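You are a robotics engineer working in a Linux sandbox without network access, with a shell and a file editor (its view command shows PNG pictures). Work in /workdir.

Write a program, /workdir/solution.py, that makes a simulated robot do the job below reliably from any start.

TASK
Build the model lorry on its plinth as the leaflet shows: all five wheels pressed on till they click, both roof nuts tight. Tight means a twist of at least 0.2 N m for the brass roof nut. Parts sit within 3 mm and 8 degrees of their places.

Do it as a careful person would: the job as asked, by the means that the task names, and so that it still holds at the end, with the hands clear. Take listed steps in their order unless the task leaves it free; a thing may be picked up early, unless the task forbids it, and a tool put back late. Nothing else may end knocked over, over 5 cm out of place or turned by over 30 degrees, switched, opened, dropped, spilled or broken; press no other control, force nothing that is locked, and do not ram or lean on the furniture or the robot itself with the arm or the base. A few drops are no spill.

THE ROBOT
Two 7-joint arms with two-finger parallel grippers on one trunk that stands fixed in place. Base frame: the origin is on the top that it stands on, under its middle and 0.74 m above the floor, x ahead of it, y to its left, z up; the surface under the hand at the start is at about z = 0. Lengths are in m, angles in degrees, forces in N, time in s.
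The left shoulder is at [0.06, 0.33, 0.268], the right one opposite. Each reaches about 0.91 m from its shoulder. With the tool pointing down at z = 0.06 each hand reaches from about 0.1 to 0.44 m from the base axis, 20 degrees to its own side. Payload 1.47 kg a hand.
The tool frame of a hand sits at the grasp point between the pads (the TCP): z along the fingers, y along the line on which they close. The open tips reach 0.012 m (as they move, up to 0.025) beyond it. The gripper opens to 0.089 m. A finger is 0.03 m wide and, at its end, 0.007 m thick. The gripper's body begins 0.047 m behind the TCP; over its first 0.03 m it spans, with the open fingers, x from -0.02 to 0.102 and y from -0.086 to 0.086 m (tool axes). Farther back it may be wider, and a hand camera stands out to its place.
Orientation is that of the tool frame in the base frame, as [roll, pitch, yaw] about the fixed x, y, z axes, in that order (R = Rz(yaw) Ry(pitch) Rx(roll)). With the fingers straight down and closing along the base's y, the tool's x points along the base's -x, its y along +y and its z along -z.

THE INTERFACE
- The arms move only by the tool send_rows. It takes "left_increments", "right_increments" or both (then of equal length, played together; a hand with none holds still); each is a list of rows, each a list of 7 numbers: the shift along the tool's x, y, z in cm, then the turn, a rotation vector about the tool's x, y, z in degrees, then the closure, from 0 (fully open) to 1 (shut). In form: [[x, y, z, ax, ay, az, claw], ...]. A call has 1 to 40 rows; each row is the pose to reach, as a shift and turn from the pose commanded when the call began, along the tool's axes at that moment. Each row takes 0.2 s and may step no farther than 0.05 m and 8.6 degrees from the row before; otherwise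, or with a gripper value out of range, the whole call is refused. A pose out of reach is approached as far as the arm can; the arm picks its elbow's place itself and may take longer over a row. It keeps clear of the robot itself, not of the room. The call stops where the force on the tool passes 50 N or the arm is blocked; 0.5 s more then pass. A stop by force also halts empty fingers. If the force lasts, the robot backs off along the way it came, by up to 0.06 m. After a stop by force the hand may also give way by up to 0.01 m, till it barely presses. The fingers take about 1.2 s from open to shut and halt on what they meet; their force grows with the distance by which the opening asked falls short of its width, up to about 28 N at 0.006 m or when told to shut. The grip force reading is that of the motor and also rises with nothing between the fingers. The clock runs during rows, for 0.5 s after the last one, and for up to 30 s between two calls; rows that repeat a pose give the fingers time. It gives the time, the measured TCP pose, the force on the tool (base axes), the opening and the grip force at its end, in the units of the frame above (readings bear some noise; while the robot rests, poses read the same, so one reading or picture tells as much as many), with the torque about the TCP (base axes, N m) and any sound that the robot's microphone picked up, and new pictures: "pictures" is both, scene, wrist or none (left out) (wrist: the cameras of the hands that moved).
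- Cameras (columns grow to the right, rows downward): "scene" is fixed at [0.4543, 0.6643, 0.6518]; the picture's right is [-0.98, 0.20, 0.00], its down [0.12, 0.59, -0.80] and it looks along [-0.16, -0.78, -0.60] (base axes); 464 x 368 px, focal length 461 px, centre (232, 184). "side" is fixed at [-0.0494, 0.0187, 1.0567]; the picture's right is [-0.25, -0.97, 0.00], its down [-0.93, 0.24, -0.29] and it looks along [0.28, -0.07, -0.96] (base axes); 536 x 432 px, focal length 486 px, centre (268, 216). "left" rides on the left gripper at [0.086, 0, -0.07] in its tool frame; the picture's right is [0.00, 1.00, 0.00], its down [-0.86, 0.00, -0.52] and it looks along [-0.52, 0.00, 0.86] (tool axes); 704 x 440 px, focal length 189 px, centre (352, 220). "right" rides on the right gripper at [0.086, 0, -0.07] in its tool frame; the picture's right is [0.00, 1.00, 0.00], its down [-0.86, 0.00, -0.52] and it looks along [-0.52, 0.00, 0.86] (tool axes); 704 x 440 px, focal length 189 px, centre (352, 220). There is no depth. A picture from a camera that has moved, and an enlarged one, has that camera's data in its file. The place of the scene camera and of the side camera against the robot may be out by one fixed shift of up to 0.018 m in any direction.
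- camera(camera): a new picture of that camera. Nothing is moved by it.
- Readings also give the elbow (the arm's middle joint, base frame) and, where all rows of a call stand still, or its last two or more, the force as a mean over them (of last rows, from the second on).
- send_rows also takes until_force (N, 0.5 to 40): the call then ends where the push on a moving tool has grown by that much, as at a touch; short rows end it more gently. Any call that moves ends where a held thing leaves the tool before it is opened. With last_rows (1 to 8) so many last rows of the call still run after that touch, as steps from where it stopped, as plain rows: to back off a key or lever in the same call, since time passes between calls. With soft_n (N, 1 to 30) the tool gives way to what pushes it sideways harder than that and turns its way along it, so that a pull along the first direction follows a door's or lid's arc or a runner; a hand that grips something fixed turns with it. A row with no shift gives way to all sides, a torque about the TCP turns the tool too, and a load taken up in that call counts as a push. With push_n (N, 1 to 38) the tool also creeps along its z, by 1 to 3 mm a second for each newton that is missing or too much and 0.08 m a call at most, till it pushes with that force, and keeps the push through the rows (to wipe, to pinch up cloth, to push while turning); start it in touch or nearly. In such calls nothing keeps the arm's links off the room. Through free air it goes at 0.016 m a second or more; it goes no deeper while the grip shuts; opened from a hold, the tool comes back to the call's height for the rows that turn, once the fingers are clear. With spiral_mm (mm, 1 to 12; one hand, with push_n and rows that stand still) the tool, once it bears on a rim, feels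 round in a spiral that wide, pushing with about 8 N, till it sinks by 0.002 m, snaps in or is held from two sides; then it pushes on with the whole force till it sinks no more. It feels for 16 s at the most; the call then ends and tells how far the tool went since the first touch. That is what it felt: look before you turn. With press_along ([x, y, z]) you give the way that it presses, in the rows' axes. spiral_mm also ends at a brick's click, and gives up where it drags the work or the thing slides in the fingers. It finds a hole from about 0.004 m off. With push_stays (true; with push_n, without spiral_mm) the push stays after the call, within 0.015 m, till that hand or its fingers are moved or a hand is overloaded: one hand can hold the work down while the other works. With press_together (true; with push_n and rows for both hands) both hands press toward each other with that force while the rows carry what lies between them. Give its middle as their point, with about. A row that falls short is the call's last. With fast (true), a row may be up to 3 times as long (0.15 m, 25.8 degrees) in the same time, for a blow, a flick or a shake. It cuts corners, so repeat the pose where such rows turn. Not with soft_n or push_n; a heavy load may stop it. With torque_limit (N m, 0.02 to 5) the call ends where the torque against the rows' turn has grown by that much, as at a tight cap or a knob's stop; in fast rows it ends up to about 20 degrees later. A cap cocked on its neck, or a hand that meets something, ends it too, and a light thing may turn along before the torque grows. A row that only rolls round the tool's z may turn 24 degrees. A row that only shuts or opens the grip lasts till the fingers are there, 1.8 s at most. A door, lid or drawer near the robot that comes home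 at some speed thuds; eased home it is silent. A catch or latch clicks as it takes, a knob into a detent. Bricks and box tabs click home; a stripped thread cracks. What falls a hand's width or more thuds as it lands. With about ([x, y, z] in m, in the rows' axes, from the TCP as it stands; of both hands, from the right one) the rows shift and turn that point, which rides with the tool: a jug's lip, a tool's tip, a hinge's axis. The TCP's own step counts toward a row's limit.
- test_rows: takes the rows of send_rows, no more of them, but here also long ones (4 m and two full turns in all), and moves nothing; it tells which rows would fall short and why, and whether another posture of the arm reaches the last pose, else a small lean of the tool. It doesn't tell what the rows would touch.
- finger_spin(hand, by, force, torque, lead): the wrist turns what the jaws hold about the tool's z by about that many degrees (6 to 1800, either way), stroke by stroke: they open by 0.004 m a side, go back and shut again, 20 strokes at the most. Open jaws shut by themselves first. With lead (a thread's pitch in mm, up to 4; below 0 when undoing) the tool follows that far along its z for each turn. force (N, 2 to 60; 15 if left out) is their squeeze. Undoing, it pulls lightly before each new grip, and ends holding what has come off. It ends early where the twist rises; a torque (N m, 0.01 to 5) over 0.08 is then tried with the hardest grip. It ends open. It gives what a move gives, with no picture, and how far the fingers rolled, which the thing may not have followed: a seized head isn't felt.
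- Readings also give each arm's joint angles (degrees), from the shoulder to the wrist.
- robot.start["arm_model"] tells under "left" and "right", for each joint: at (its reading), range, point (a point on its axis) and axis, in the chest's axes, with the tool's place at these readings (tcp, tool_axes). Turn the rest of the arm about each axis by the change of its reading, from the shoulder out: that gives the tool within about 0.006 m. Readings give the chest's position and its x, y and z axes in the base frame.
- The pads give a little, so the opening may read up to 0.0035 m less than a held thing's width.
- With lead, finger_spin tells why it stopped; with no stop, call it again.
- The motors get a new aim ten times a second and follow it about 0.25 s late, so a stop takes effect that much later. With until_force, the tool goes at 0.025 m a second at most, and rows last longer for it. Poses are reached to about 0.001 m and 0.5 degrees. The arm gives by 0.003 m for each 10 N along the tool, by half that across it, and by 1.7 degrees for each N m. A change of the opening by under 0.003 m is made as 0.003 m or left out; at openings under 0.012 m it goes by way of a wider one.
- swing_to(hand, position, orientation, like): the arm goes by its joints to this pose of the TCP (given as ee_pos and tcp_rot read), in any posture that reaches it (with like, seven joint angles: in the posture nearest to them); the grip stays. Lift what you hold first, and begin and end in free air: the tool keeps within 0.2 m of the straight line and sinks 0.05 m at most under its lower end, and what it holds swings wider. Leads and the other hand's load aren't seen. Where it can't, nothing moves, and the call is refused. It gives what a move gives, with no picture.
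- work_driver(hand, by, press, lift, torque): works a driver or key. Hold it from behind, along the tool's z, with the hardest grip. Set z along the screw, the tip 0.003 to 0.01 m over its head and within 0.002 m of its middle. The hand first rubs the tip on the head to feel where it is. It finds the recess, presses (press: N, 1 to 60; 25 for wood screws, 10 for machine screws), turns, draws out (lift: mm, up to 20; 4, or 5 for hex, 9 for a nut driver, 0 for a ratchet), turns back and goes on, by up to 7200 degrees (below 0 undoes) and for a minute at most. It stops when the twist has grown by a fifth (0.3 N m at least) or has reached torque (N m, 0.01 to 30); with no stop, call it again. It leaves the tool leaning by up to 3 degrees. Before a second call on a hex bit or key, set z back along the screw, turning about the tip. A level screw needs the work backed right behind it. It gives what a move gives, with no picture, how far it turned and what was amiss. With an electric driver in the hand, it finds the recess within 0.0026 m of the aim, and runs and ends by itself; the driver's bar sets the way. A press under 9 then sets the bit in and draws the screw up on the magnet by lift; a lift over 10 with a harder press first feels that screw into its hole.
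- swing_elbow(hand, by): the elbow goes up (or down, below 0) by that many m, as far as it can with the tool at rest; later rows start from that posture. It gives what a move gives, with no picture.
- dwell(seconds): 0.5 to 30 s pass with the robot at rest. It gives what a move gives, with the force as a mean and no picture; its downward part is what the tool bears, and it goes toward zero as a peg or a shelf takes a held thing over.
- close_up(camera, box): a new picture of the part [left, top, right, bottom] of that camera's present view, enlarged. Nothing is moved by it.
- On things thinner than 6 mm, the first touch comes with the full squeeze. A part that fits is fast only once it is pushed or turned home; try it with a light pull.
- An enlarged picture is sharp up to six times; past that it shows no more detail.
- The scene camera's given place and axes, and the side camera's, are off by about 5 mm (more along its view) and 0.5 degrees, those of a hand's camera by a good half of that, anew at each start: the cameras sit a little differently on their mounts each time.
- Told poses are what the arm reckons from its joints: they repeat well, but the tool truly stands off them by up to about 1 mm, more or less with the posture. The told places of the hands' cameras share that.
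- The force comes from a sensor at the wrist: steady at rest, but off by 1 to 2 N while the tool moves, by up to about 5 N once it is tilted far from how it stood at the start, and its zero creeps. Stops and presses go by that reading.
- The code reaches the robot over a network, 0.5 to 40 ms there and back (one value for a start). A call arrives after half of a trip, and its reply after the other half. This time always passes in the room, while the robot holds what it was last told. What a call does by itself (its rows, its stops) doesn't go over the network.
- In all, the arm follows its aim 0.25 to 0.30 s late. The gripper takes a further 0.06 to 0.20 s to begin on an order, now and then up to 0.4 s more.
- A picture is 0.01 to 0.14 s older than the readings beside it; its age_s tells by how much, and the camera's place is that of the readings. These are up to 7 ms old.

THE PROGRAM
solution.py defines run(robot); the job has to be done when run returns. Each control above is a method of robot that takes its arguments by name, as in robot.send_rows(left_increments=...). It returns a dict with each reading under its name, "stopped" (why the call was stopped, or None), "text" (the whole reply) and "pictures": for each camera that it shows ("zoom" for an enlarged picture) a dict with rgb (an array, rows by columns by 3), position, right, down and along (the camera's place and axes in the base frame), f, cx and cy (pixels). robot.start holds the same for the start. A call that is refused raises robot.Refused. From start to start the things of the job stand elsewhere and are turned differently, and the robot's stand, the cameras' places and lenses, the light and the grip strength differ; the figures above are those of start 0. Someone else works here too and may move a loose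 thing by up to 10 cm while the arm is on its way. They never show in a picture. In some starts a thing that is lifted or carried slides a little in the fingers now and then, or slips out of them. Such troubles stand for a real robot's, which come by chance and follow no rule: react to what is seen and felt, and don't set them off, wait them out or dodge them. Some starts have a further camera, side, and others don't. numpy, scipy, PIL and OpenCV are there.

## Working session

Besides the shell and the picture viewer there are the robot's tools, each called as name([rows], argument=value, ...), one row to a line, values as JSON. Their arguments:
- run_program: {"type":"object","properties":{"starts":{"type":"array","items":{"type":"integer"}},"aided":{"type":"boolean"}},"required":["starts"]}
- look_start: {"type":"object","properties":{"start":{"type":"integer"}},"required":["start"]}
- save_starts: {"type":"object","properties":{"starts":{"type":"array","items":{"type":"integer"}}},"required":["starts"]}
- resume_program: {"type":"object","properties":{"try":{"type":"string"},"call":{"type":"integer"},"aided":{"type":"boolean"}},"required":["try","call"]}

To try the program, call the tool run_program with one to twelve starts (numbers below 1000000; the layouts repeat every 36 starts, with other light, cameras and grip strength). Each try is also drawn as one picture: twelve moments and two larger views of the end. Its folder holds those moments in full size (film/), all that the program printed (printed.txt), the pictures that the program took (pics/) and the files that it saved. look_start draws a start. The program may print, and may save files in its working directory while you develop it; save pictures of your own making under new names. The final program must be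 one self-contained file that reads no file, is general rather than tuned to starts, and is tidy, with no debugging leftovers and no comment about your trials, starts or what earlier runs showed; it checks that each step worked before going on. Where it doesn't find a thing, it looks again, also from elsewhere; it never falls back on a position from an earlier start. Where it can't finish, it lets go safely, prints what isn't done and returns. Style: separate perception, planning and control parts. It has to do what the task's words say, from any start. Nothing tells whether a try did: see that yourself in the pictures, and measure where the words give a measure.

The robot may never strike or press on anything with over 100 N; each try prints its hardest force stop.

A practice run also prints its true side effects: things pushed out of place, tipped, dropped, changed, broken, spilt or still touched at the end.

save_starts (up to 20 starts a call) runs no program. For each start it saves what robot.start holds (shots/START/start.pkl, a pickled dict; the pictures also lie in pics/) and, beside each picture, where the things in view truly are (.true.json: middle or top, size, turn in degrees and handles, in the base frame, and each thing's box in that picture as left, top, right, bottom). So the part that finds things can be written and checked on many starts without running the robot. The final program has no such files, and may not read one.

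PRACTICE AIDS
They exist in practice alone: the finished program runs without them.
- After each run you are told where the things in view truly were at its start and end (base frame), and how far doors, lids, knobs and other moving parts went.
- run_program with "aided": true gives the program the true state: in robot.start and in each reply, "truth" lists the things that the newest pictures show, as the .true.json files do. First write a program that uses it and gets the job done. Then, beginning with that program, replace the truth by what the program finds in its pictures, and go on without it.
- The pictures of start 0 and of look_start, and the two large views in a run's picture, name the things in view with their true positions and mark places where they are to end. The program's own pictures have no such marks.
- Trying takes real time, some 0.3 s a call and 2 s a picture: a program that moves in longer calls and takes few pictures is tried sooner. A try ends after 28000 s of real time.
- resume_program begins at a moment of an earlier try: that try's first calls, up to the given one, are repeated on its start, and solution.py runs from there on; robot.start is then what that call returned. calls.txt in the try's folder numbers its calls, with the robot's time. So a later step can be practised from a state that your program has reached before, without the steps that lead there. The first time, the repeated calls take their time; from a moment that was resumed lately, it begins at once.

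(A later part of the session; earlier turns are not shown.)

```bash
cd /workdir; cat brief.py; n=$(grep -n "STEP 14" runs/039_start301/log.txt | cut -d: -f1); tail -n +$n runs/039_start301/log.txt | cut -c1-210 | head -230
```

```text
"""brief.py NNN [start] [-c n]: per start the steps' times and each setback with n lines before it"""
import sys,glob,re
a=sys.argv[1:]; n=int(a[a.index('-c')+1]) if '-c' in a else 0; m=int(a[a.index('-m')+1]) if '-m' in a else 5
pat=a[0]+'_start'+(a[1] if len(a)>1 and a[1].isdigit() else '*')
for f in sorted(glob.glob(f'/workdir/runs/{pat}/log.txt'),key=lambda f:int(re.search(r'start(\d+)',f)[1])):
    L=open(f).read().splitlines(); print('==',f.split('/')[-2],L[-1][:80]); step='-'; k=0
    for i,l in enumerate(L):
        if ' STEP ' in l: step=' '.join(l.split()[2:4]); k=0
        if re.search('SETBACK|Error|REFUSED|thud|crack',l):
            k+=1
            if k<=m:
                for x in L[max(0,i-n):i]: print('      ',x[:150])
                print(f'  [{step}]',l[:150])
566 STEP 14 nut clock 726.0 real 1636
566   plan nut [ 481. -351.    6.] to chassis w 24.2 tip [0. 0. 5.] total 0.37 right lean 0 [ -3  -8   0 129   0  59  87] cost 0.02 ret 0.00 sweep 0
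574     measure nut s 0.42 m 0.000 c 0.97 [ 0.4 -1.7 -0.  -0.2  0.2  0. ] 
577     grip 25.0 (24.2) 28.3
578   put right lean 0 [  49  -10    0  131    0   59 -144] cost 0.08 ret 0.00 sweep 300
579    ! send_rows stopped in row 6 (right hand): the held thing left the tool; the commanded pose is now the measured one None
579 SETBACK the nut slipped from the right hand
584   identify 0.6 nut [ 419. -367.    0.] [0. 0. 1.] |
584   plan nut [ 419. -367.    6.] to chassis w 24.2 tip [0. 0. 5.] total 0.36 right lean 0 [ -6 -20   0 140   0  60  84] cost 0.00 ret 0.00 sweep 0
590   reconsider nut 0.37747619204254484 0.40734124593995413
590     measure nut s 0.37 m 0.000 c 0.87 [-2.4 -1.1 -0.  -0.2 -0.2  0. ] 
593     grip 25.0 (24.2) 27.5
594   put right lean 0 [  49  -10    0  131    0   59 -144] cost 0.08 ret 0.00 sweep 300
602     measure nut s 0.41 m 0.000 c 0.97 [0.6 0.1 0.  0.  0.1 0. ] 
602     measure chassis s 0.56 m 0.002 c 0.67 [-0.7 -0.4  0.  -0.3  0.3 -0. ] 
605     measure nut s 0.37 m 0.000 c 0.97 [-0.2 -0.1  0.4  0.1 -0.2  0. ] 
605     measure chassis s 0.54 m 0.001 c 0.68 [ 0.2 -0.1 -0.2  0.3 -0.1  0. ] 
607     out 8.5 aside 0.8 turn 0.3 F [ 0.1 -0.5  0.5] touch
608   pull 2.8000000000000003 161.6
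609     out 5.6 aside 1.2 turn 0.2 F [ 1.3 -2.9 -0.9] 
610   pull -1.3 160.1
611   pull 0.2 162.1
612   pull -0.5 162.89999999999998
613   pull -0.4 163.8
614   pull -0.19999999999999998 164.6
616 SETBACK the nut slipped from the right hand
621     measure nut s 0.02 m 1.000 c 0.02 [-0.6 -0.   0.   0.2  0.2  0. ] 
622     measure nut s 0.08 m 0.000 c 0.90 [ 0.6 -0.5  0.1 -3.5 -1.9  0. ] 
626     measure nut s 0.02 m 1.000 c 0.02 [ 0.8  0.   0.   0.2  0.2 -0. ] 
627     measure nut s 0.10 m 0.141 c 0.81 [-0.2 -0.8  0.2 -3.6 -0.8  0. ] 
632     measure nut s 0.12 m 0.118 c 0.78 [ 0.4  0.4 -0.1  2.  -0.5  0. ] 
637     measure nut s 0.02 m 1.000 c 0.02 [ 0.3 -0.2  0.   0.2  0.2  0. ] 
638     measure nut s 0.08 m 0.654 c 0.21 [-0.7 -1.3 -0.6 -3.1 -0.4  0. ] 
642     measure nut s 0.02 m 1.000 c 0.02 [-0.6  0.2  0.1  0.2  0.2  0. ] 
643     measure nut s 0.10 m 0.545 c 0.25 [ 0.9 -0.1 -1.  -1.8 -1.3 -0. ] 
647     measure nut s 0.02 m 1.000 c 0.02 [-0.9 -0.5  0.1  0.2  0.2  0. ] 
653     measure nut s 0.04 m 1.000 c 0.02 [-0.8  0.6  0.   0.2  0.2  0. ] 
654     measure nut s 0.17 m 0.000 c 0.95 [ 0.8  0.2  0.6  0.1 -4.9  0. ] 
658     measure nut s 0.22 m 0.000 c 0.92 [ 1.7 -0.8  0.3 -4.4 -6.3  0.1] 
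665     measure nut s 0.04 m 1.000 c 0.02 [ 0.2 -0.1  0.   0.2  0.2  0. ] 
666     measure nut s 0.10 m 0.127 c 0.79 [ 1.   0.3  0.2 -1.6 -7.  -0. ] 
670     measure nut s 0.24 m 0.000 c 0.85 [-0.1  0.8  0.7  2.6 -0.5 -0. ] 
675     measure nut s 0.05 m 1.000 c 0.02 [ 0.1 -0.   0.   0.2  0.2  0. ] 
676     measure nut s 0.15 m 0.000 c 0.92 [ 0.4  0.3  0.5 -0.   0.6  0. ] 
681     measure nut s 0.05 m 1.000 c 0.02 [-0.5 -0.6  0.   0.2  0.2 -0. ] 
682     measure nut s 0.00 m 0.000 c 0.50 [0. 0. 0. 0. 0. 0.] 
685     measure nut s 0.16 m 0.000 c 0.90 [ 1.2 -0.9 -0.1 -3.6 -5.8  0. ] 
695     measure nut s 0.00 m 0.000 c 0.50 [0.  0.  0.  0.2 0.2 0. ] 
696     measure nut s 0.11 m 0.401 c 0.20 [ 0.2 -0.8  0.3 -2.4  1.7  0. ] 
702     measure nut s 0.05 m 1.000 c 0.02 [-0.6 -0.5  0.1  0.2  0.2 -0. ] 
703     measure nut s 0.09 m 0.611 c 0.24 [-0.3  0.6 -0.   1.5  0.7  0. ] 
706   identify 0.63 nut [388. 749.   4.] [0.5 0.1 0.9] |
706   identify 0.62 nut [388. 797.   3.] [ 0.4 -0.2  0.9] |
706   identify 0.61 nut [388. 844.   3.] [0.5 0.  0.9] |
706   identify 0.65 nut [388. 749.   4.] [0.5 0.2 0.9] |
706   identify 0.63 nut [388. 797.   3.] [ 0.4 -0.2  0.9] |
717     measure nut s 0.04 m 1.000 c 0.02 [ 0.3  0.4  0.   0.2  0.2 -0. ] 
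718     measure nut s 0.11 m 0.000 c 0.88 [-0.4  0.7  0.   2.8  4.   0. ] 
723     measure nut s 0.13 m 0.000 c 0.85 [-0.5  0.2 -0.2  2.5  4.   0. ] 
729     measure nut s 0.05 m 1.000 c 0.02 [-0.1 -0.5  0.1  0.2  0.2  0. ] 
730     measure nut s 0.16 m 0.027 c 0.88 [ 1.8  0.6 -0.5  0.6 -6.7 -0. ] 
734     measure nut s 0.02 m 1.000 c 0.02 [0.5 0.1 0.  0.2 0.2 0. ] 
738     measure nut s 0.01 m 1.000 c 0.02 [-0.  -0.7  0.   0.2  0.2  0. ] 
739     measure nut s 0.08 m 0.311 c 0.58 [-0.3 -0.6 -0.6 -3.1 -1.4  0. ] 
742     measure nut s 0.02 m 1.000 c 0.02 [-0.5  0.8  0.   0.2  0.2  0. ] 
743     measure nut s 0.00 m 0.000 c 0.50 [0. 0. 0. 0. 0. 0.] 
743   plan nut [ 561. -324.    6.] to TABLE [313. 163.   0.] w 24.2 tip [  0. -11.  15.] total 3.72 right lean 45 [ -15    1    0  128   57   54 -112] cost 1.38 ret 0.00 sweep 0
747    ! send_rows None thud
749     measure nut s 0.11 m 0.501 c 0.35 [ 0.2  0.4 -0.  -0.   0.   0. ] 
749 SETBACK the nut is not where it was
754   identify 0.67 nut [ 555. -313.    0.] [0. 0. 1.] |
754   identify 0.62 nut [ 612. -367.    0.] [0. 0. 1.] |
754   plan nut [ 612. -367.    6.] to chassis w 24.2 tip [0. 0. 5.] total 0.82 right lean 0 [-4 17  0 99  0 65 56] cost 0.52 ret 0.00 sweep 0
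761   reconsider nut 0.1458308211030211 0.4564700124709719
761     measure nut s 0.38 m 0.000 c 0.87 [ 3.1 -4.2 -0.1 -0.1 -0.1  0. ] 
764     grip 25.0 (24.2) 27.9
765   put right lean 0 [  49  -11    0  131    0   59 -144] cost 0.07 ret 0.00 sweep 300
775     measure nut s 0.43 m 0.000 c 0.97 [ 0.4  0.1  0.2  0.1 -0.1 -0. ] 
775     measure chassis s 0.56 m 0.002 c 0.67 [ 0.1  0.   0.  -0.3  0.3 -0.1] 
778     measure nut s 0.38 m 0.000 c 0.97 [-0.1 -0.  -0.1 -0.  -0.1  0. ] 
778     measure chassis s 0.54 m 0.002 c 0.68 [ 0.1  0.  -0.2  0.3 -0.   0.1] 
780     out 8.9 aside 0.4 turn 0.3 F [-0.1 -0.7  0.4] touch
781   pull 4.7 162.29999999999998
782     out 8.8 aside 0.8 turn 0.1 F [-0.4  0.7  5.1] 
783   pull 3.6999999999999997 162.20000000000002
784   pull 0.6000000000000001 161.29999999999998
785   pull -0.09999999999999998 163.1
786   pull 0.0 163.70000000000002
787   pull -0.09999999999999998 164.70000000000002
790     measure nut s 0.39 m 0.000 c 0.98 [ 0.1 -0.   0.1 -0.   0.   0. ] 
790     measure chassis s 0.54 m 0.002 c 0.68 [-0.1  0.   0.1 -0.  -0.1 -0. ] 
792     out 7.6 aside 1.0 turn 0.1 F [ 0.1 -0.1 -0.1] touch
793   pull 2.6999999999999997 160.79999999999998
794     out 5.4 aside 1.3 turn 0.4 F [ 1.2 -1.9 -0.8] 
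795   pull 0.6000000000000001 161.1
796   pull 0.2 161.20000000000002
797   pull -0.4 162.29999999999998
798   pull -0.29999999999999993 163.1
799   pull -0.19999999999999996 163.89999999999998
802     measure nut s 0.47 m 0.000 c 0.98 [ 0.1  0.   0.1 -0.   0.2 -0. ] 
802     measure chassis s 0.55 m 0.002 c 0.66 [ 0.   0.1 -0.2  0.1  0.1  0. ] 
804     out 7.5 aside 0.6 turn 0.5 F [-1.  0.  0.] touch
805   pull 4.1 160.29999999999998
806     out 5.2 aside 1.1 turn 0.5 F [ 0.6 -3.  -0.7] 
807   pull -0.9 158.5
808   pull -0.5000000000000001 159.79999999999998
809   pull 0.8999999999999999 160.6
810   pull 0.3 162.20000000000002
811   pull 0.0 162.70000000000002
814     measure nut s 0.44 m 0.000 c 0.98 [-0.1 -0.   0.2 -0.1  0.1  0. ] 
814     measure chassis s 0.55 m 0.001 c 0.67 [-0.2  0.   0.2 -0.  -0.   0. ] 
816     out 8.6 aside 1.5 turn 0.3 F [ 0.  -0.5  0.4] touch
817   pull 3.9 161.70000000000002
818     out 6.4 aside 0.7 turn 0.3 F [-1.  -3.1  0.8] 
819   pull 0.0 159.5
820   pull 1.0 161.70000000000002
821   pull 0.0 162.70000000000002
822   pull -0.09999999999999998 163.6
823   pull 0.0 164.5
826     measure nut s 0.46 m 0.000 c 0.97 [ 0.  -0.  -0.1  0.  -0.1 -0. ] 
826     measure chassis s 0.55 m 0.002 c 0.67 [-0.3 -0.2 -0.1 -0.4  0.  -0.2] 
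828     out 6.7 aside 1.3 turn 0.2 F [-1.7  0.8 -0.9] touch
829   pull 1.2 159.39999999999998
830     out 5.0 aside 1.7 turn 0.3 F [ 1.9  0.2 -0.7] 
831   pull -0.2 159.5
832   pull -0.2 160.5
833   pull -0.09999999999999998 161.39999999999998
834   pull -0.2 162.6
835   pull -0.2 163.6
838     measure nut s 0.50 m 0.000 c 0.98 [-0.1 -0.   0.4  0.  -0.   0. ] 
838     measure chassis s 0.54 m 0.001 c 0.66 [0.5 0.  0.2 0.1 0.  0.1] 
840     out 9.0 aside 1.6 turn 0.3 F [ 0.5 -0.3  0.5] touch
841   pull 3.8 161.70000000000002
842     out 6.1 aside 0.9 turn 0.4 F [-0.7 -3.  -0.5] 
843   pull 1.0 161.20000000000002
844   pull 0.19999999999999998 161.39999999999998
845   pull 0.09999999999999998 162.39999999999998
846   pull -0.10000000000000003 163.20000000000002
847   pull -0.5 164.3
850     measure nut s 0.48 m 0.000 c 0.98 [ 0.  -0.  -0.1 -0.   0.1 -0. ] 
850     measure chassis s 0.54 m 0.000 c 0.67 [-0.1 -0.1 -0.2 -0.2  0.1  0. ] 
852     out 2.9 aside 2.0 turn 0.3 F [0.7 0.4 0. ] 
853   pull 2.8000000000000003 154.9
854     out 1.6 aside 3.8 turn 0.4 F [-0.3 -2.7  2.5] 
855   pull 3.0 154.2
856   pull 0.8 154.29999999999998
857   pull -0.39999999999999997 154.9
858   pull -0.6000000000000001 155.4
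859   pull -0.7 156.4
862     measure nut s 0.48 m 0.000 c 0.98 [ 0.   0.1 -0.3 -0.   0.  -0. ] 
862     measure chassis s 0.56 m 0.002 c 0.66 [-1.  -0.7 -0.1  0.1  0.   0.4] 
864     out 8.7 aside 2.1 turn 0.2 F [ 0.3 -0.1  0.8] touch
865   pull 4.0 161.5
866     out 5.8 aside 1.2 turn 0.8 F [-2.1 -6.7  1.4] 
867   pull 0.2 158.70000000000002
868   pull -0.6 159.5
869   pull 0.0 162.39999999999998
870   pull -0.09999999999999998 163.1
871   pull -0.19999999999999996 164.3
874     measure nut s 0.45 m 0.000 c 0.98 [-0.  -0.1  0.5  0.   0.1 -0. ] 
874     measure chassis s 0.56 m 0.002 c 0.69 [-0.1 -0.1 -0.   0.1 -0.1  0.1] 
876     out 8.9 aside 1.7 turn 0.2 F [ 0.5 -1.2  0.4] touch
877   pull 2.5999999999999996 161.1
878     out 9.4 aside 3.7 turn 0.3 F [-0.1 -0.5  4.6] 
879   pull 2.6999999999999997 161.79999999999998
880   pull 1.2 161.79999999999998
881   pull 0.0 162.39999999999998
882   pull -0.30000000000000004 163.3
883   pull -0.4 164.39999999999998
886     measure nut s 0.45 m 0.000 c 0.98 [ 0.  0.  0. -0.  0. -0.] 
886     measure chassis s 0.56 m 0.002 c 0.67 [-0.   0.1  0.1 -0.1  0.1 -0.1] 
888     out 9.2 aside 1.6 turn 0.1 F [ 0.5 -0.1  0.9] touch
889   pull 3.7 161.5
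890     out 6.9 aside 1.3 turn 0.5 F [-1.1 -2.  -0.8] 
891   pull -0.6 159.5
892   pull -0.6 161.70000000000002
893   pull -0.7 162.5
894   pull -0.7 163.3
895   pull -1.1 164.20000000000002
898 SETBACK the nut does not go in
898   put right lean 0 [  49  -11    0  132    0   59 -114] cost 0.05 ret 0.00 sweep 285
903     measure nut s 0.47 m 0.000 c 0.96 [ 0.  -0.  -0.1  0.  -0.  -0. ] 
903     measure chassis s 0.59 m 0.001 c 0.67 [-0.1  0.1 -0.4 -0.3  0.4 -0. ] 
906     measure nut s 0.50 m 0.000 c 0.98 [-0.1  0.1 -0.  -0.   0.1 -0. ] 
906     measure chassis s 0.56 m 0.000 c 0.69 [ 0.2  0.2  0.1  0.1 -0.   0.1] 
908     out 9.0 aside 0.3 turn 0.2 F [ 0.1 -0.4  0.2] touch
909   pull 3.0 161.6
910     out 5.8 aside 1.8 turn 0.8 F [-0.8 -3.5  1.5] 
911   pull 0.30000000000000004 158.6
912   pull -0.1 160.0
913   pull -0.1 162.79999999999998
914   pull 0.2 163.39999999999998
915   pull 0.2 164.6
918     measure nut s 0.42 m 0.000 c 0.97 [ 0.  -0.  -0.  -0.  -0.1  0. ] 
918     measure chassis s 0.57 m 0.000 c 0.69 [-0.2  0.3 -0.1  0.   0.   0.1] 
920     out 9.4 aside 0.6 turn 0.1 F [ 0.7 -0.5  1. ] touch
921   pull 3.9999999999999996 161.89999999999998
922     out 6.7 aside 1.7 turn 0.7 F [ 0.5 -1.9  0.2] 
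923   pull 0.6 160.20000000000002
924   pull 0.7000000000000001 161.79999999999998
925   pull -0.30000000000000004 163.0
926   pull -0.30000000000000004 163.70000000000002
927   pull -0.30000000000000004 164.89999999999998
930     measure nut s 0.40 m 0.000 c 0.98 [-0.9  0.3 -1.1  0.  -0.2 -0. ] 
930     measure chassis s 0.57 m 0.000 c 0.67 [ 0.1 -0.2 -0.  -0.  -0.   0.1] 
932     out 9.4 aside 2.1 turn 0.3 F [-0.2  0.3 -0.2] touch
933   pull 2.4 163.3
934     out 8.0 aside 2.2 turn 0.4 F [-0.2 -3.9  2.4] 
935   pull 0.1 162.0
936   pull -0.4 162.70000000000002
937   pull 0.1 164.89999999999998
938   pull -0.19999999999999998 165.20000000000002
939   pull 0.0 166.5
942     measure nut s 0.37 m 0.000 c 0.97 [-0.  -0.2  0.2  0.  -0.  -0. ] 
942     measure chassis s 0.57 m 0.000 c 0.68 [-0.  -0.3  0.1 -0.  -0.  -0.2] 
944     out 11.2 aside 2.8 turn 0.2 F [ 0.7 -0.6  1.3] touch
945   pull 4.3 164.6
946     out 8.4 aside 2.5 turn 1.0 F [-3.6 -2.3  0.7] 
947   pull -0.1 162.39999999999998
948   pull -0.5 163.20000000000002
949   pull -0.6 163.5
950   pull -0.1 166.5
951   pull -0.1 167.39999999999998
954     measure nut s 0.40 m 0.000 c 0.98 [-0.1  0.2 -0.2 -0.1  0.   0. ] 
954     measure chassis s 0.57 m 0.000 c 0.67 [ 0.3  0.2 -0.2  0.  -0.1 -0. ] 
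956     out 11.4 aside 0.7 turn 0.1 F [ 0.8 -0.5  1.3] touch
957   pull 4.5 165.0
958     out 9.7 aside 2.6 turn 0.5 F [-1.7 -0.5  0.5] 
959   pull 2.0 163.89999999999998
960   pull -0.4 164.8
```

View /workdir/runs/039_start301/film.png

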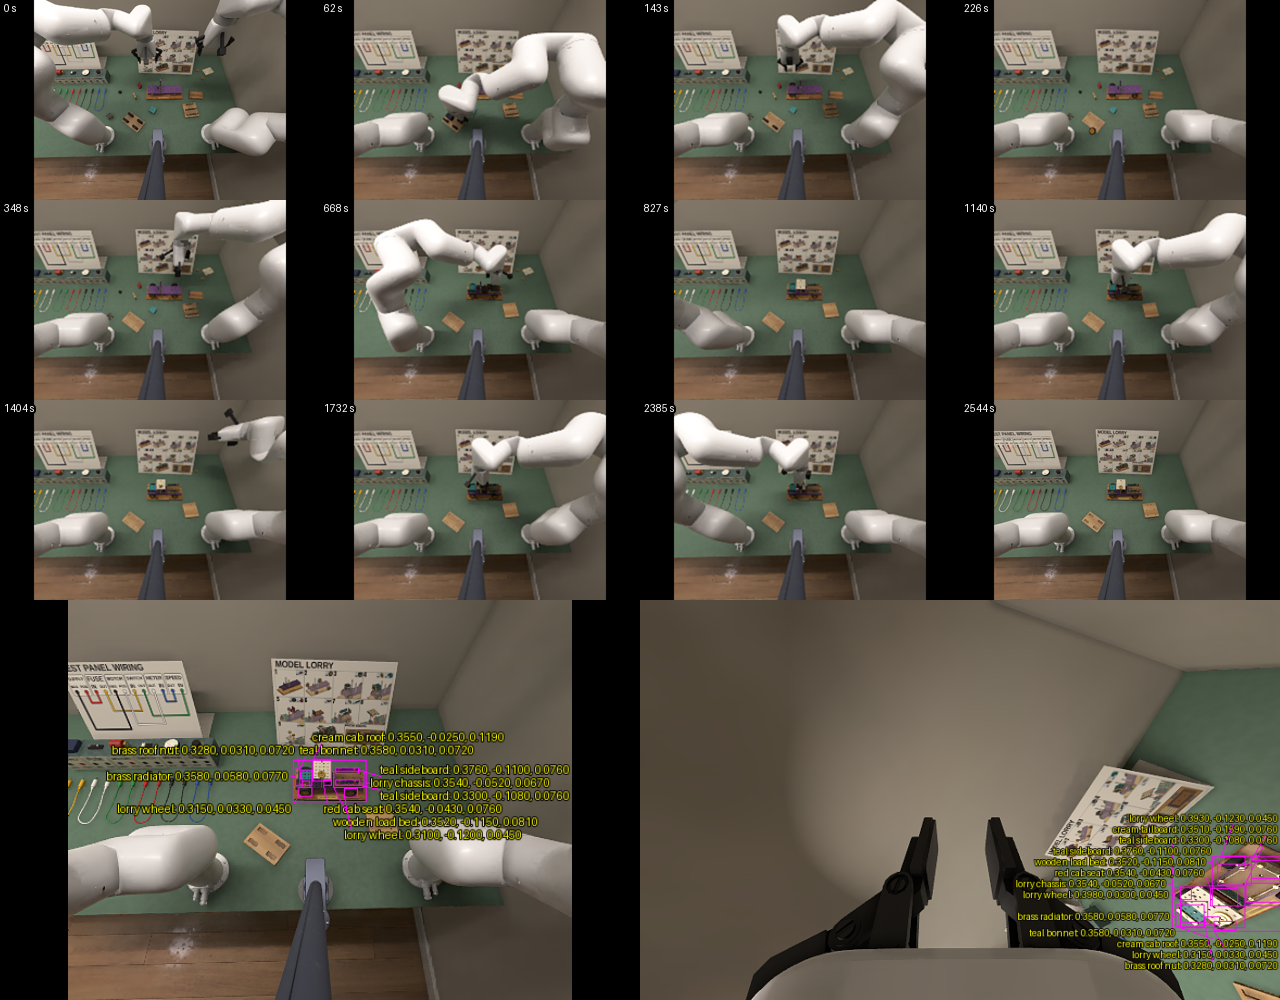

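```bash
cd /workdir; OMP_NUM_THREADS=1 timeout 500 python -m exp.show 039_start301 605 622 654 670 778 790; for s in 300 302 303 304 305; do echo == $s; n=$(grep -n "STEP 14" runs/039_start$s/log.txt | cut -d: -f1); tail -n +$n runs/039_start$s/log.txt | grep -E "out |pull|SETB|END" | cut -c1-100; done
```

```text
== 300
547     out 5.3 aside 0.5 turn 0.3 F [-0.3 -0.9  0.9] touch
548   pull 4.2 159.70000000000002
549     out 4.0 aside 0.5 turn 0.4 F [ 2.5 -1.2  2.7] 
550   pull 0.5 158.4
551   pull -2.3 158.4
554   released out 4.4 aside 1.6 turn 1.8
598   released out 0.3 aside 0.3 turn 1.4
628   released out -0.0 aside 0.7 turn 0.0
650     out 5.1 aside 0.7 turn 0.3 F [ 0.4 -0.1  3.6] 
651   pull 7.0 159.39999999999998
652     out 3.9 aside 0.9 turn 0.5 F [-1.5  0.6  6.2] 
653   pull 3.8999999999999995 158.20000000000002
654   pull 2.0999999999999996 158.20000000000002
655   pull 0.3 158.20000000000002
656   pull -1.5999999999999999 158.29999999999998
657   pull -2.9000000000000004 158.20000000000002
660   released out 3.4 aside 1.1 turn 2.0
704   released out -0.4 aside 0.3 turn 1.5
707 END real 2202 cpu 119 fitted 16
== 302
543     out 5.4 aside 0.2 turn 0.2 F [0.5 1.  0. ] touch
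544   pull 2.8 159.39999999999998
545     out 4.3 aside 0.1 turn 0.4 F [0.3 0.7 0.4] 
546   pull 0.5 158.29999999999998
547   pull -2.4 158.29999999999998
550   released out 3.9 aside 0.6 turn 1.8
594   released out 0.1 aside 0.5 turn 1.0
608 SETBACK the fingers missed the nut
637     out 5.6 aside 0.7 turn 0.1 F [-0.7 -0.3  0.9] touch
638   pull 3.8 160.0
639     out 4.5 aside 1.0 turn 0.5 F [-1.4 -2.5  2.3] 
640   pull 0.4 159.0
641   pull -1.3 159.1
642   pull -2.9 159.1
645   released out 4.6 aside 0.7 turn 1.3
689   released out 0.4 aside 0.5 turn 0.6
692 END real 2278 cpu 187 fitted 16
== 303
628     out 4.8 aside 0.4 turn 0.3 F [-0.8  0.4 -0.7] touch
629   pull 2.7 159.0
630     out 3.8 aside 0.7 turn 0.4 F [-0.1  0.1 -0.1] 
631   pull 0.49999999999999994 158.0
632   pull -2.4000000000000004 158.0
635   released out 3.4 aside 0.8 turn 0.5
679   released out -0.0 aside 0.7 turn 0.7
701     out 5.2 aside 0.1 turn 0.3 F [-0.7  0.3 -0.1] touch
702   pull 5.1 159.39999999999998
703     out 4.2 aside 0.2 turn 0.6 F [-1.1  0.7  3.4] 
704   pull 1.0 158.5
705   pull -2.1999999999999997 158.5
708   released out 3.9 aside 0.4 turn 1.6
752   released out -0.5 aside 0.3 turn 1.1
755 END real 2555 cpu 187 fitted 16
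== 304
856     out 5.6 aside 1.0 turn 0.1 F [-2.3  1.4  0.3] touch
857   pull 2.3 159.70000000000002
858     out 4.5 aside 1.0 turn 0.4 F [-2.4  1.7  0.2] 
859   pull 0.7 158.6
860   pull -1.5999999999999999 158.6
861   pull -3.7 158.70000000000002
864   released out 4.1 aside 1.4 turn 2.7
908   released out -0.5 aside 0.6 turn 1.5
930     out 6.1 aside 0.1 turn 0.3 F [-0.4  0.5 -0.6] touch
931   pull 4.3999999999999995 160.0
932     out 5.1 aside 0.1 turn 0.1 F [0.  0.7 3. ] 
933   pull 0.7 159.0
934   pull -2.0 159.0
935   pull -5.0 159.0
938   released out 4.3 aside 0.8 turn 1.8
982   released out -0.2 aside 0.5 turn 0.4
985 END real 3182 cpu 231 fitted 16
== 305
528     out 5.5 aside 0.2 turn 0.3 F [-0.6  0.1 -0.6] touch
529   pull 2.5 159.5
530     out 4.5 aside 0.4 turn 0.5 F [0.9 1.6 0. ] 
531   pull 0.7 158.5
532   pull -2.2 158.5
535   released out 3.7 aside 1.4 turn 2.4
579   released out -0.1 aside 0.6 turn 1.0
606   released out -0.0 aside 0.4 turn 0.1
628     out 5.5 aside 0.1 turn 0.3 F [-0.1  0.2 -0.5] touch
629   pull 3.0999999999999996 159.6
630     out 4.5 aside 0.4 turn 0.2 F [-0.8 -0.6  2.5] 
631   pull 1.0 158.6
632   pull -1.9000000000000001 158.6
633   pull -4.8 158.6
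636   released out 4.8 aside 0.5 turn 0.6
680   released out -0.6 aside 0.2 turn 0.7
683 END real 2170 cpu 149 fitted 16
```

View /workdir/v/m.png

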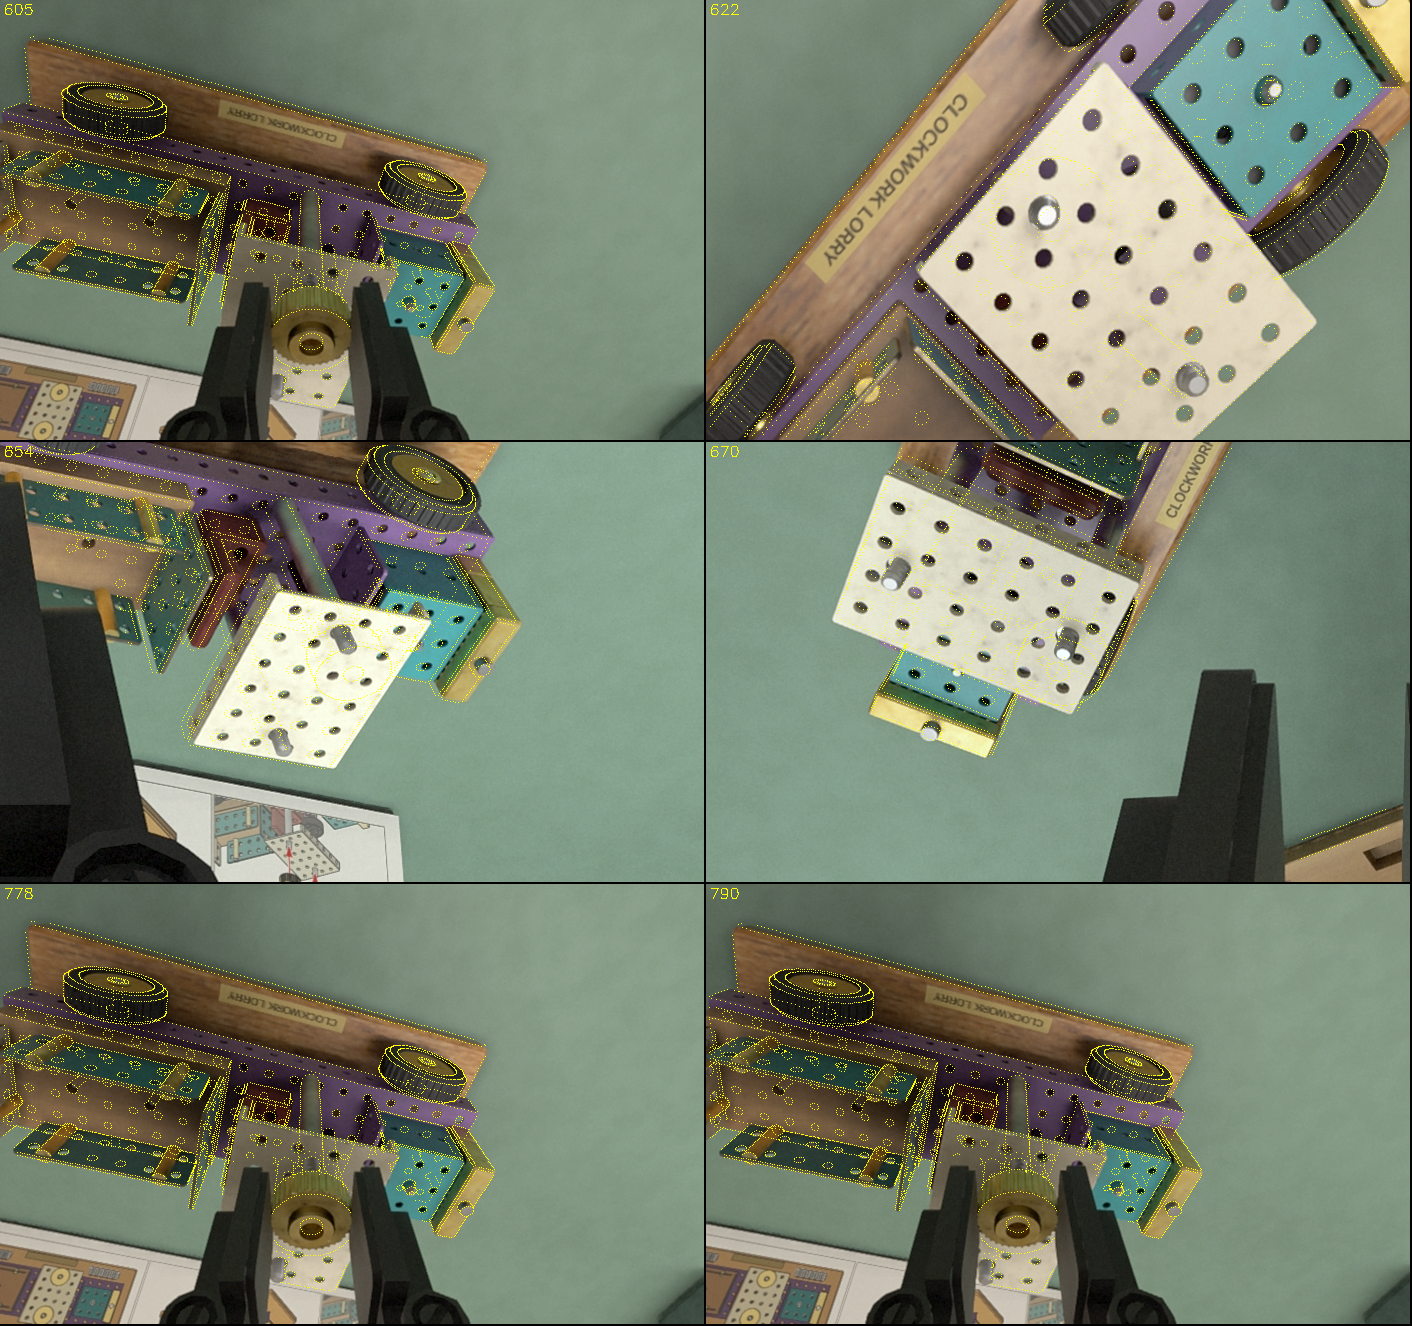

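```bash
cd /workdir; OMP_NUM_THREADS=1 timeout 500 python -m exp.show 039_start301 574 584 590 754 761 602 -n; grep -n "def draw_nut" -A8 src/b1_shapes.py; cat src/c1_edges.py
```

```text
141:def draw_nut():
142-    shape = Shape(0.8)
143-    shape.rod((0, 0, 0), 12.1, (3, 13))
144-    shape.rod((0, 0, 0), 6, (0, 3), rims=(True, False))
145-    for z in (0, 13):
146-        shape.ring((0, 0, z), 3.25)
147-    return shape
148-
149-


# ======================================================================================
# Perception
# ======================================================================================

EDGE_BIAS = 0.25 * MM

# The table top as a camera usually shows it: the logarithms of green over red and over blue, and of green.
TABLE_TINT = np.array([0.21, 0.17])
TABLE_LIGHT = 4.7
HUES = {"teal": 50 * DEG, "purple": 160 * DEG, "red": -134 * DEG, "yellow": -70 * DEG}


class View:
    """A picture with the pose of its camera (x right, y down, z along), the hand in it and what blocks it."""

    def __init__(self, rgb, camera, focal, centre, hand):
        self.rgb = rgb
        self.camera = camera
        self.focal = focal
        self.centre = np.asarray(centre, float)
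        self.hand = hand
        self.blockers = []
        self.size = np.array(rgb.shape[1::-1])
        self.tone = np.log(rgb.astype(np.float32) + 25)

    def project(self, points):
        local = carry(inverse(self.camera), points)
        depth = np.maximum(local[..., 2:], 1e-3)
        return self.centre + self.focal * local[..., :2] / depth

    def inside(self, pixels, border=0):
        return ((pixels >= border) & (pixels <= self.size - 1 - border)).all(-1)

    def rays(self, pixels):
        flat = (np.asarray(pixels, float) - self.centre) / self.focal
        return np.concatenate([flat, np.ones(flat.shape[:-1] + (1,))], -1) @ self.camera[:3, :3].T

    def on_level(self, pixels, height):
        rays = self.rays(pixels)
        return self.camera[:3, 3] + rays * (height - self.camera[2, 3]) / np.minimum(rays[..., 2:], -1e-6)

    def pixel_size(self, point):
        return carry(inverse(self.camera), point)[2] / self.focal

    @cached_property
    def fingers(self):
        """Which pixels the hand itself may take up."""
        return self.covered([self.hand], 3 * MM)

    @cached_property
    def against_table(self):
        """How each pixel differs from the green table top in hue, in richness and in light."""
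        tone = np.log(cv2.GaussianBlur(self.rgb.astype(np.float32), (0, 0), 1.0) + 4)
        light = tone[..., 1]
        tint = light[..., None] - tone[..., ::2]
        samples, levels = tint[::3, ::3].reshape(-1, 2), light[::3, ::3].ravel()
        greenish = (samples.sum(1) > 0.24) & (levels > 3.4) & ~self.fingers[::3, ::3].ravel()
        green, level = TABLE_TINT, TABLE_LIGHT
        for width in (0.1, 0.07, 0.05, 0.04, 0.04):
            weights = np.r_[greenish * np.exp(-0.5 * ((samples - green) ** 2).sum(1) / width**2), 20]
            green = np.average(np.vstack([samples, TABLE_TINT]), 0, weights)
            level = np.average(np.r_[levels, TABLE_LIGHT], 0, weights)
        tint = tint - green
        return tint @ unit(TABLE_TINT[::-1] * [1, -1]), tint @ unit(TABLE_TINT), light - level

    @cached_property
    def bare(self):
        """Which pixels show the bare table top."""
        hue, richness, light = self.against_table
        stray = np.hypot(hue / 0.075, richness / np.where(richness > 0, 0.16, 0.11))
        return ndimage.binary_opening((stray < 1) & (light > -1.2) & (light < 0.55), np.ones((3, 3)))

    @cached_property
    def filled(self):
        """Which pixels show anything but the table top, small holes in things included."""
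        return ndimage.binary_fill_holes(~self.bare)

    @cached_property
    def _colours(self):
        hue, richness, light = self.against_table
        richness = richness + np.linalg.norm(TABLE_TINT)
        angle, strength = np.arctan2(hue, richness), np.hypot(hue, richness)
        masks = {name: (strength > 0.15) & (np.abs(wrap(angle - middle)) < 33 * DEG) for name, middle in HUES.items()}
        masks["dark"] = (strength < 0.17 - 0.3 * np.minimum(light + 0.7, 0)) & (light < 0.3)
        masks["pale"] = (strength < 0.3) & (richness < 0.2) & (light > 0.1)
        return masks

    def showing(self, kind):
        """Which pixels show one of a kind's colours."""
        return np.any([self._colours[name] for name in kind.colours.split()], 0)

    @cached_property
    def open_table(self):
        """The wide, even stretches of bare table top: no look-alike with an edge round it counts."""
        hue, _, light = self.against_table
        even = (np.abs(hue) < 0.05) & (ndimage.gaussian_gradient_magnitude(light, 0.8) < 0.035)
        labels, _ = ndimage.label(ndimage.binary_opening(self.bare & even, np.ones((3, 3))))
        return ndimage.binary_dilation((labels > 0) & (np.bincount(labels.ravel())[labels] > 2500)) & self.bare

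    def silhouette(self, shape, where, shrink=1):
        """The pixels that a shape covers, in a picture made smaller by a whole factor."""
        canvas = np.zeros((self.size[::-1] + shrink - 1) // shrink, np.uint8)
        pixels = np.clip(self.project(carry(where, shape.corners)) / shrink, -4000, 4000)
        for hull in np.split(np.rint(pixels * 16).astype(np.int32), np.cumsum([len(h) for h in shape.hulls])[:-1]):
            cv2.fillConvexPoly(canvas, cv2.convexHull(hull), 1, shift=4)
        return canvas.astype(bool)

    def covered(self, drawn, margin):
        """The pixels that some shapes cover or come near to."""
        mask = np.zeros(self.size[::-1], np.uint8)
        for shape, where in drawn:
            width = 1 + 2 * int(np.ceil(margin / max(self.pixel_size(where[:3, 3]), 0.15 * MM)))
            mask |= cv2.dilate(self.silhouette(shape, where).astype(np.uint8), np.ones((width, width), np.uint8))
        return mask > 0

    def core(self, shape, where, margin):
        """The pixels well within a shape's silhouette."""
        width = 1 + 2 * int(np.ceil(margin / max(self.pixel_size(where[:3, 3]), 0.15 * MM)))
        return cv2.erode(self.silhouette(shape, where).astype(np.uint8), np.ones((width, width), np.uint8)) > 0

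    def missing(self, shape, where):
        """The share of a shape's silhouette in which the bare table top shows instead."""
        core = self.core(shape, where, 1.5 * MM)
        return np.count_nonzero(core & ~self.filled & ~self.fingers) / max(np.count_nonzero(core), 1)

    def blocked(self, points):
        hidden = np.zeros(len(points), bool)
        for shape, where, skin in self.blockers:
            back = inverse(where)
            hidden |= shape.hides(carry(back, points), carry(back, self.camera[:3, 3]), skin)
        return hidden

    def likeness(self, kind, where):
        """The share of a thing's visible surface that shows its colours; a half if none of it is visible."""
        points = kind.shape.surface[::1 + len(kind.shape.surface) // 700]
        points = carry(where, points[~kind.shape.hides(points, carry(inverse(where), self.camera[:3, 3]))])
        pixels = self.project(points[~self.blocked(points)])
        columns, rows = np.rint(pixels[self.inside(pixels)]).astype(int).T
        return (np.count_nonzero(self.showing(kind)[rows, columns]) + 3) / (len(rows) + 6)

    def edges(self, shape, where):
        """The visible edge points of a shape (own frame), their pixels and their normals in the picture."""
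        eye = carry(inverse(where), self.camera[:3, 3])
        points, tangents = shape.outline(eye)
        steep = np.abs((unit(eye - points) * tangents).sum(1)) > 0.97
        keep = self.inside(self.project(carry(where, points)), 3) & ~steep
        points, tangents = points[keep], tangents[keep]
        keep = ~shape.hides(points, eye) & ~self.blocked(carry(where, points))
        points, tangents = points[keep], tangents[keep]
        pixels = self.project(carry(where, points))
        along = unit(self.project(carry(where, points + 0.1 * MM * tangents)) - pixels)
        return points, pixels, along[:, ::-1] * [1, -1]

    def contrast(self, pixels, normals, reach):
        """The steps in colour met along each normal within reach pixels: offsets and strengths (0 to 1)."""
        offsets = np.arange(-reach - 4, reach + 5)
        along = normals[:, ::-1] * [-1, 1]
        profile = 0
        for slide in (-1.5, 0, 1.5):
            spots = (pixels + slide * along)[:, None] + offsets[:, None] * normals[:, None]
            profile = profile + cv2.remap(self.tone, spots.astype(np.float32), None, cv2.INTER_LINEAR,
                                          borderMode=cv2.BORDER_REPLICATE) / 3
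        slope = np.linalg.norm(ndimage.gaussian_filter1d(profile, 0.9, axis=1, order=1), axis=2)[:, 3:-3]
        before, middle, after = slope[:, :-2], slope[:, 1:-1], slope[:, 2:]
        peak = (middle >= before) & (middle > after)
        nudge = 0.5 * (before - after) / np.minimum(before - 2 * middle + after, -1e-9)
        return offsets[4:-4] + np.where(peak, nudge, 0), np.where(peak, middle**2 / (middle**2 + 0.04**2), 0)


@dataclass
class Fit:
    """A fitted pose, the share of the shape's edges that the picture bears out, and how many edge points it shows."""
    pose: np.ndarray
    support: float
    count: int = 1

    @property
    def evidence(self):
        """How far beyond chance the fit is: of two that are borne out as well, the one that shows more counts for more."""
        return (self.support - 0.2) * np.sqrt(self.count)


def fit_edges(view, shape, guess, spread, reach, axes=np.eye(3), start=None):
    """Fit a shape's pose to the edges in a view.

    spread tells how far the pose may be off the guess, as shifts along the axes and turns about them;
    reach is how far edges are sought from the start, which is the guess unless another is given.
    """
    whiten = np.kron(np.eye(2), axes.T @ guess[:3, :3]) / np.maximum(spread, 1e-6)[:, None]
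    prior = whiten.T @ whiten
    where = guess if start is None else start
    for narrowing in (1.0, 0.4, 0.0):
        points, pixels, normals = view.edges(shape, where)
        if len(points) < 12:
            return Fit(guess, 0.0)
        width = np.clip(narrowing * reach / view.pixel_size(carry(where, points.mean(0))), 2.5, 80)
        offsets, strengths = view.contrast(pixels, normals, int(width) + 1)
        moved = [view.project(carry(where @ from_twist(step), points)) for step in 1e-5 * np.eye(6)]
        slopes = ((np.array(moved) - pixels) * normals).sum(2).T / 1e-5
        so_far, step, index = to_twist(inverse(guess) @ where), np.zeros(6), np.arange(len(slopes))
        for sigma in np.maximum(width * np.geomspace(0.6, 0.25, 8), 0.8):
            votes = strengths * np.exp(-0.5 * ((offsets - (slopes @ step)[:, None]) / sigma) ** 2)
            best = votes.argmax(1)
            pull = slopes.T * votes[index, best] / (2 * sigma) ** 2
            step = np.linalg.solve(pull @ slopes + prior, pull @ offsets[index, best] - prior @ so_far)
        where = where @ from_twist(step)
    return Fit(where, float(votes.max(1).mean()), len(points))


def track(view, shape, guess, spread, axes=np.eye(3), reach=3 * MM, enough=0.7):
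    """The best fit near a guess; unless the first one is good enough, others are begun where the guess is in doubt."""
    best = fit_edges(view, shape, guess, spread, reach, axes)
    doubts = spread * np.repeat([1, shape.radius], 3) / reach
    for count, index, sign in itertools.product((1, 2), np.argsort(-doubts), (-1, 1)):
        if best.support < enough and doubts[index] > 0.8 * count:
            twist = np.eye(6)[index] * sign * count * 1.3 * spread / doubts
            start = guess @ from_twist(np.kron(np.eye(2), guess[:3, :3].T @ axes) @ twist)
            best = max(best, fit_edges(view, shape, guess, spread, reach, axes, start), key=lambda fit: fit.support)
    again = fit_edges(view, shape, guess, spread, MM, axes, best.pose)
    return again if again.support > 0.9 * best.support else best


def follow(view, shape, guess, spread):
    """The fit right at a guess, unless one farther off is borne out clearly better; few edges prove little."""
    near = fit_edges(view, shape, guess, spread, 1.2 * MM)
    if near.support > 0.66:
        return near
    far = track(view, shape, guess, spread, enough=0.62)
    return far if far.support > near.support + 0.02 + min(30 / far.count, 0.2) else near


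def settle_depth(view, shape, guess, fitted, spread):
    """Slide a fitted pose along the line of sight, where one picture tells little, to agree with the guess."""
    middle = carry(fitted, shape.middle)
    sight = middle - view.camera[:3, 3]
    doubt = np.linalg.norm(sight) * EDGE_BIAS / shape.radius
    along, off = unit(sight) / spread[:3], (middle - carry(guess, shape.middle)) / spread[:3]
    return shifted(fitted, -unit(sight) * (along @ off) / (along @ along + doubt**-2))


def find_mount(view, tool, opening):
    """How the camera truly sits on the hand, from where it sees the fingers."""
    spread = np.array([4 * MM, 4 * MM, 4 * MM, 0.2 * DEG, 0.2 * DEG, 0.2 * DEG])
    view.blockers = []
    fit = track(view, draw_finger_edges(opening), tool, spread, tool[:3, :3], 3.5 * MM, enough=0.9)
    return Fit(inverse(fit.pose) @ view.camera, fit.support)
```

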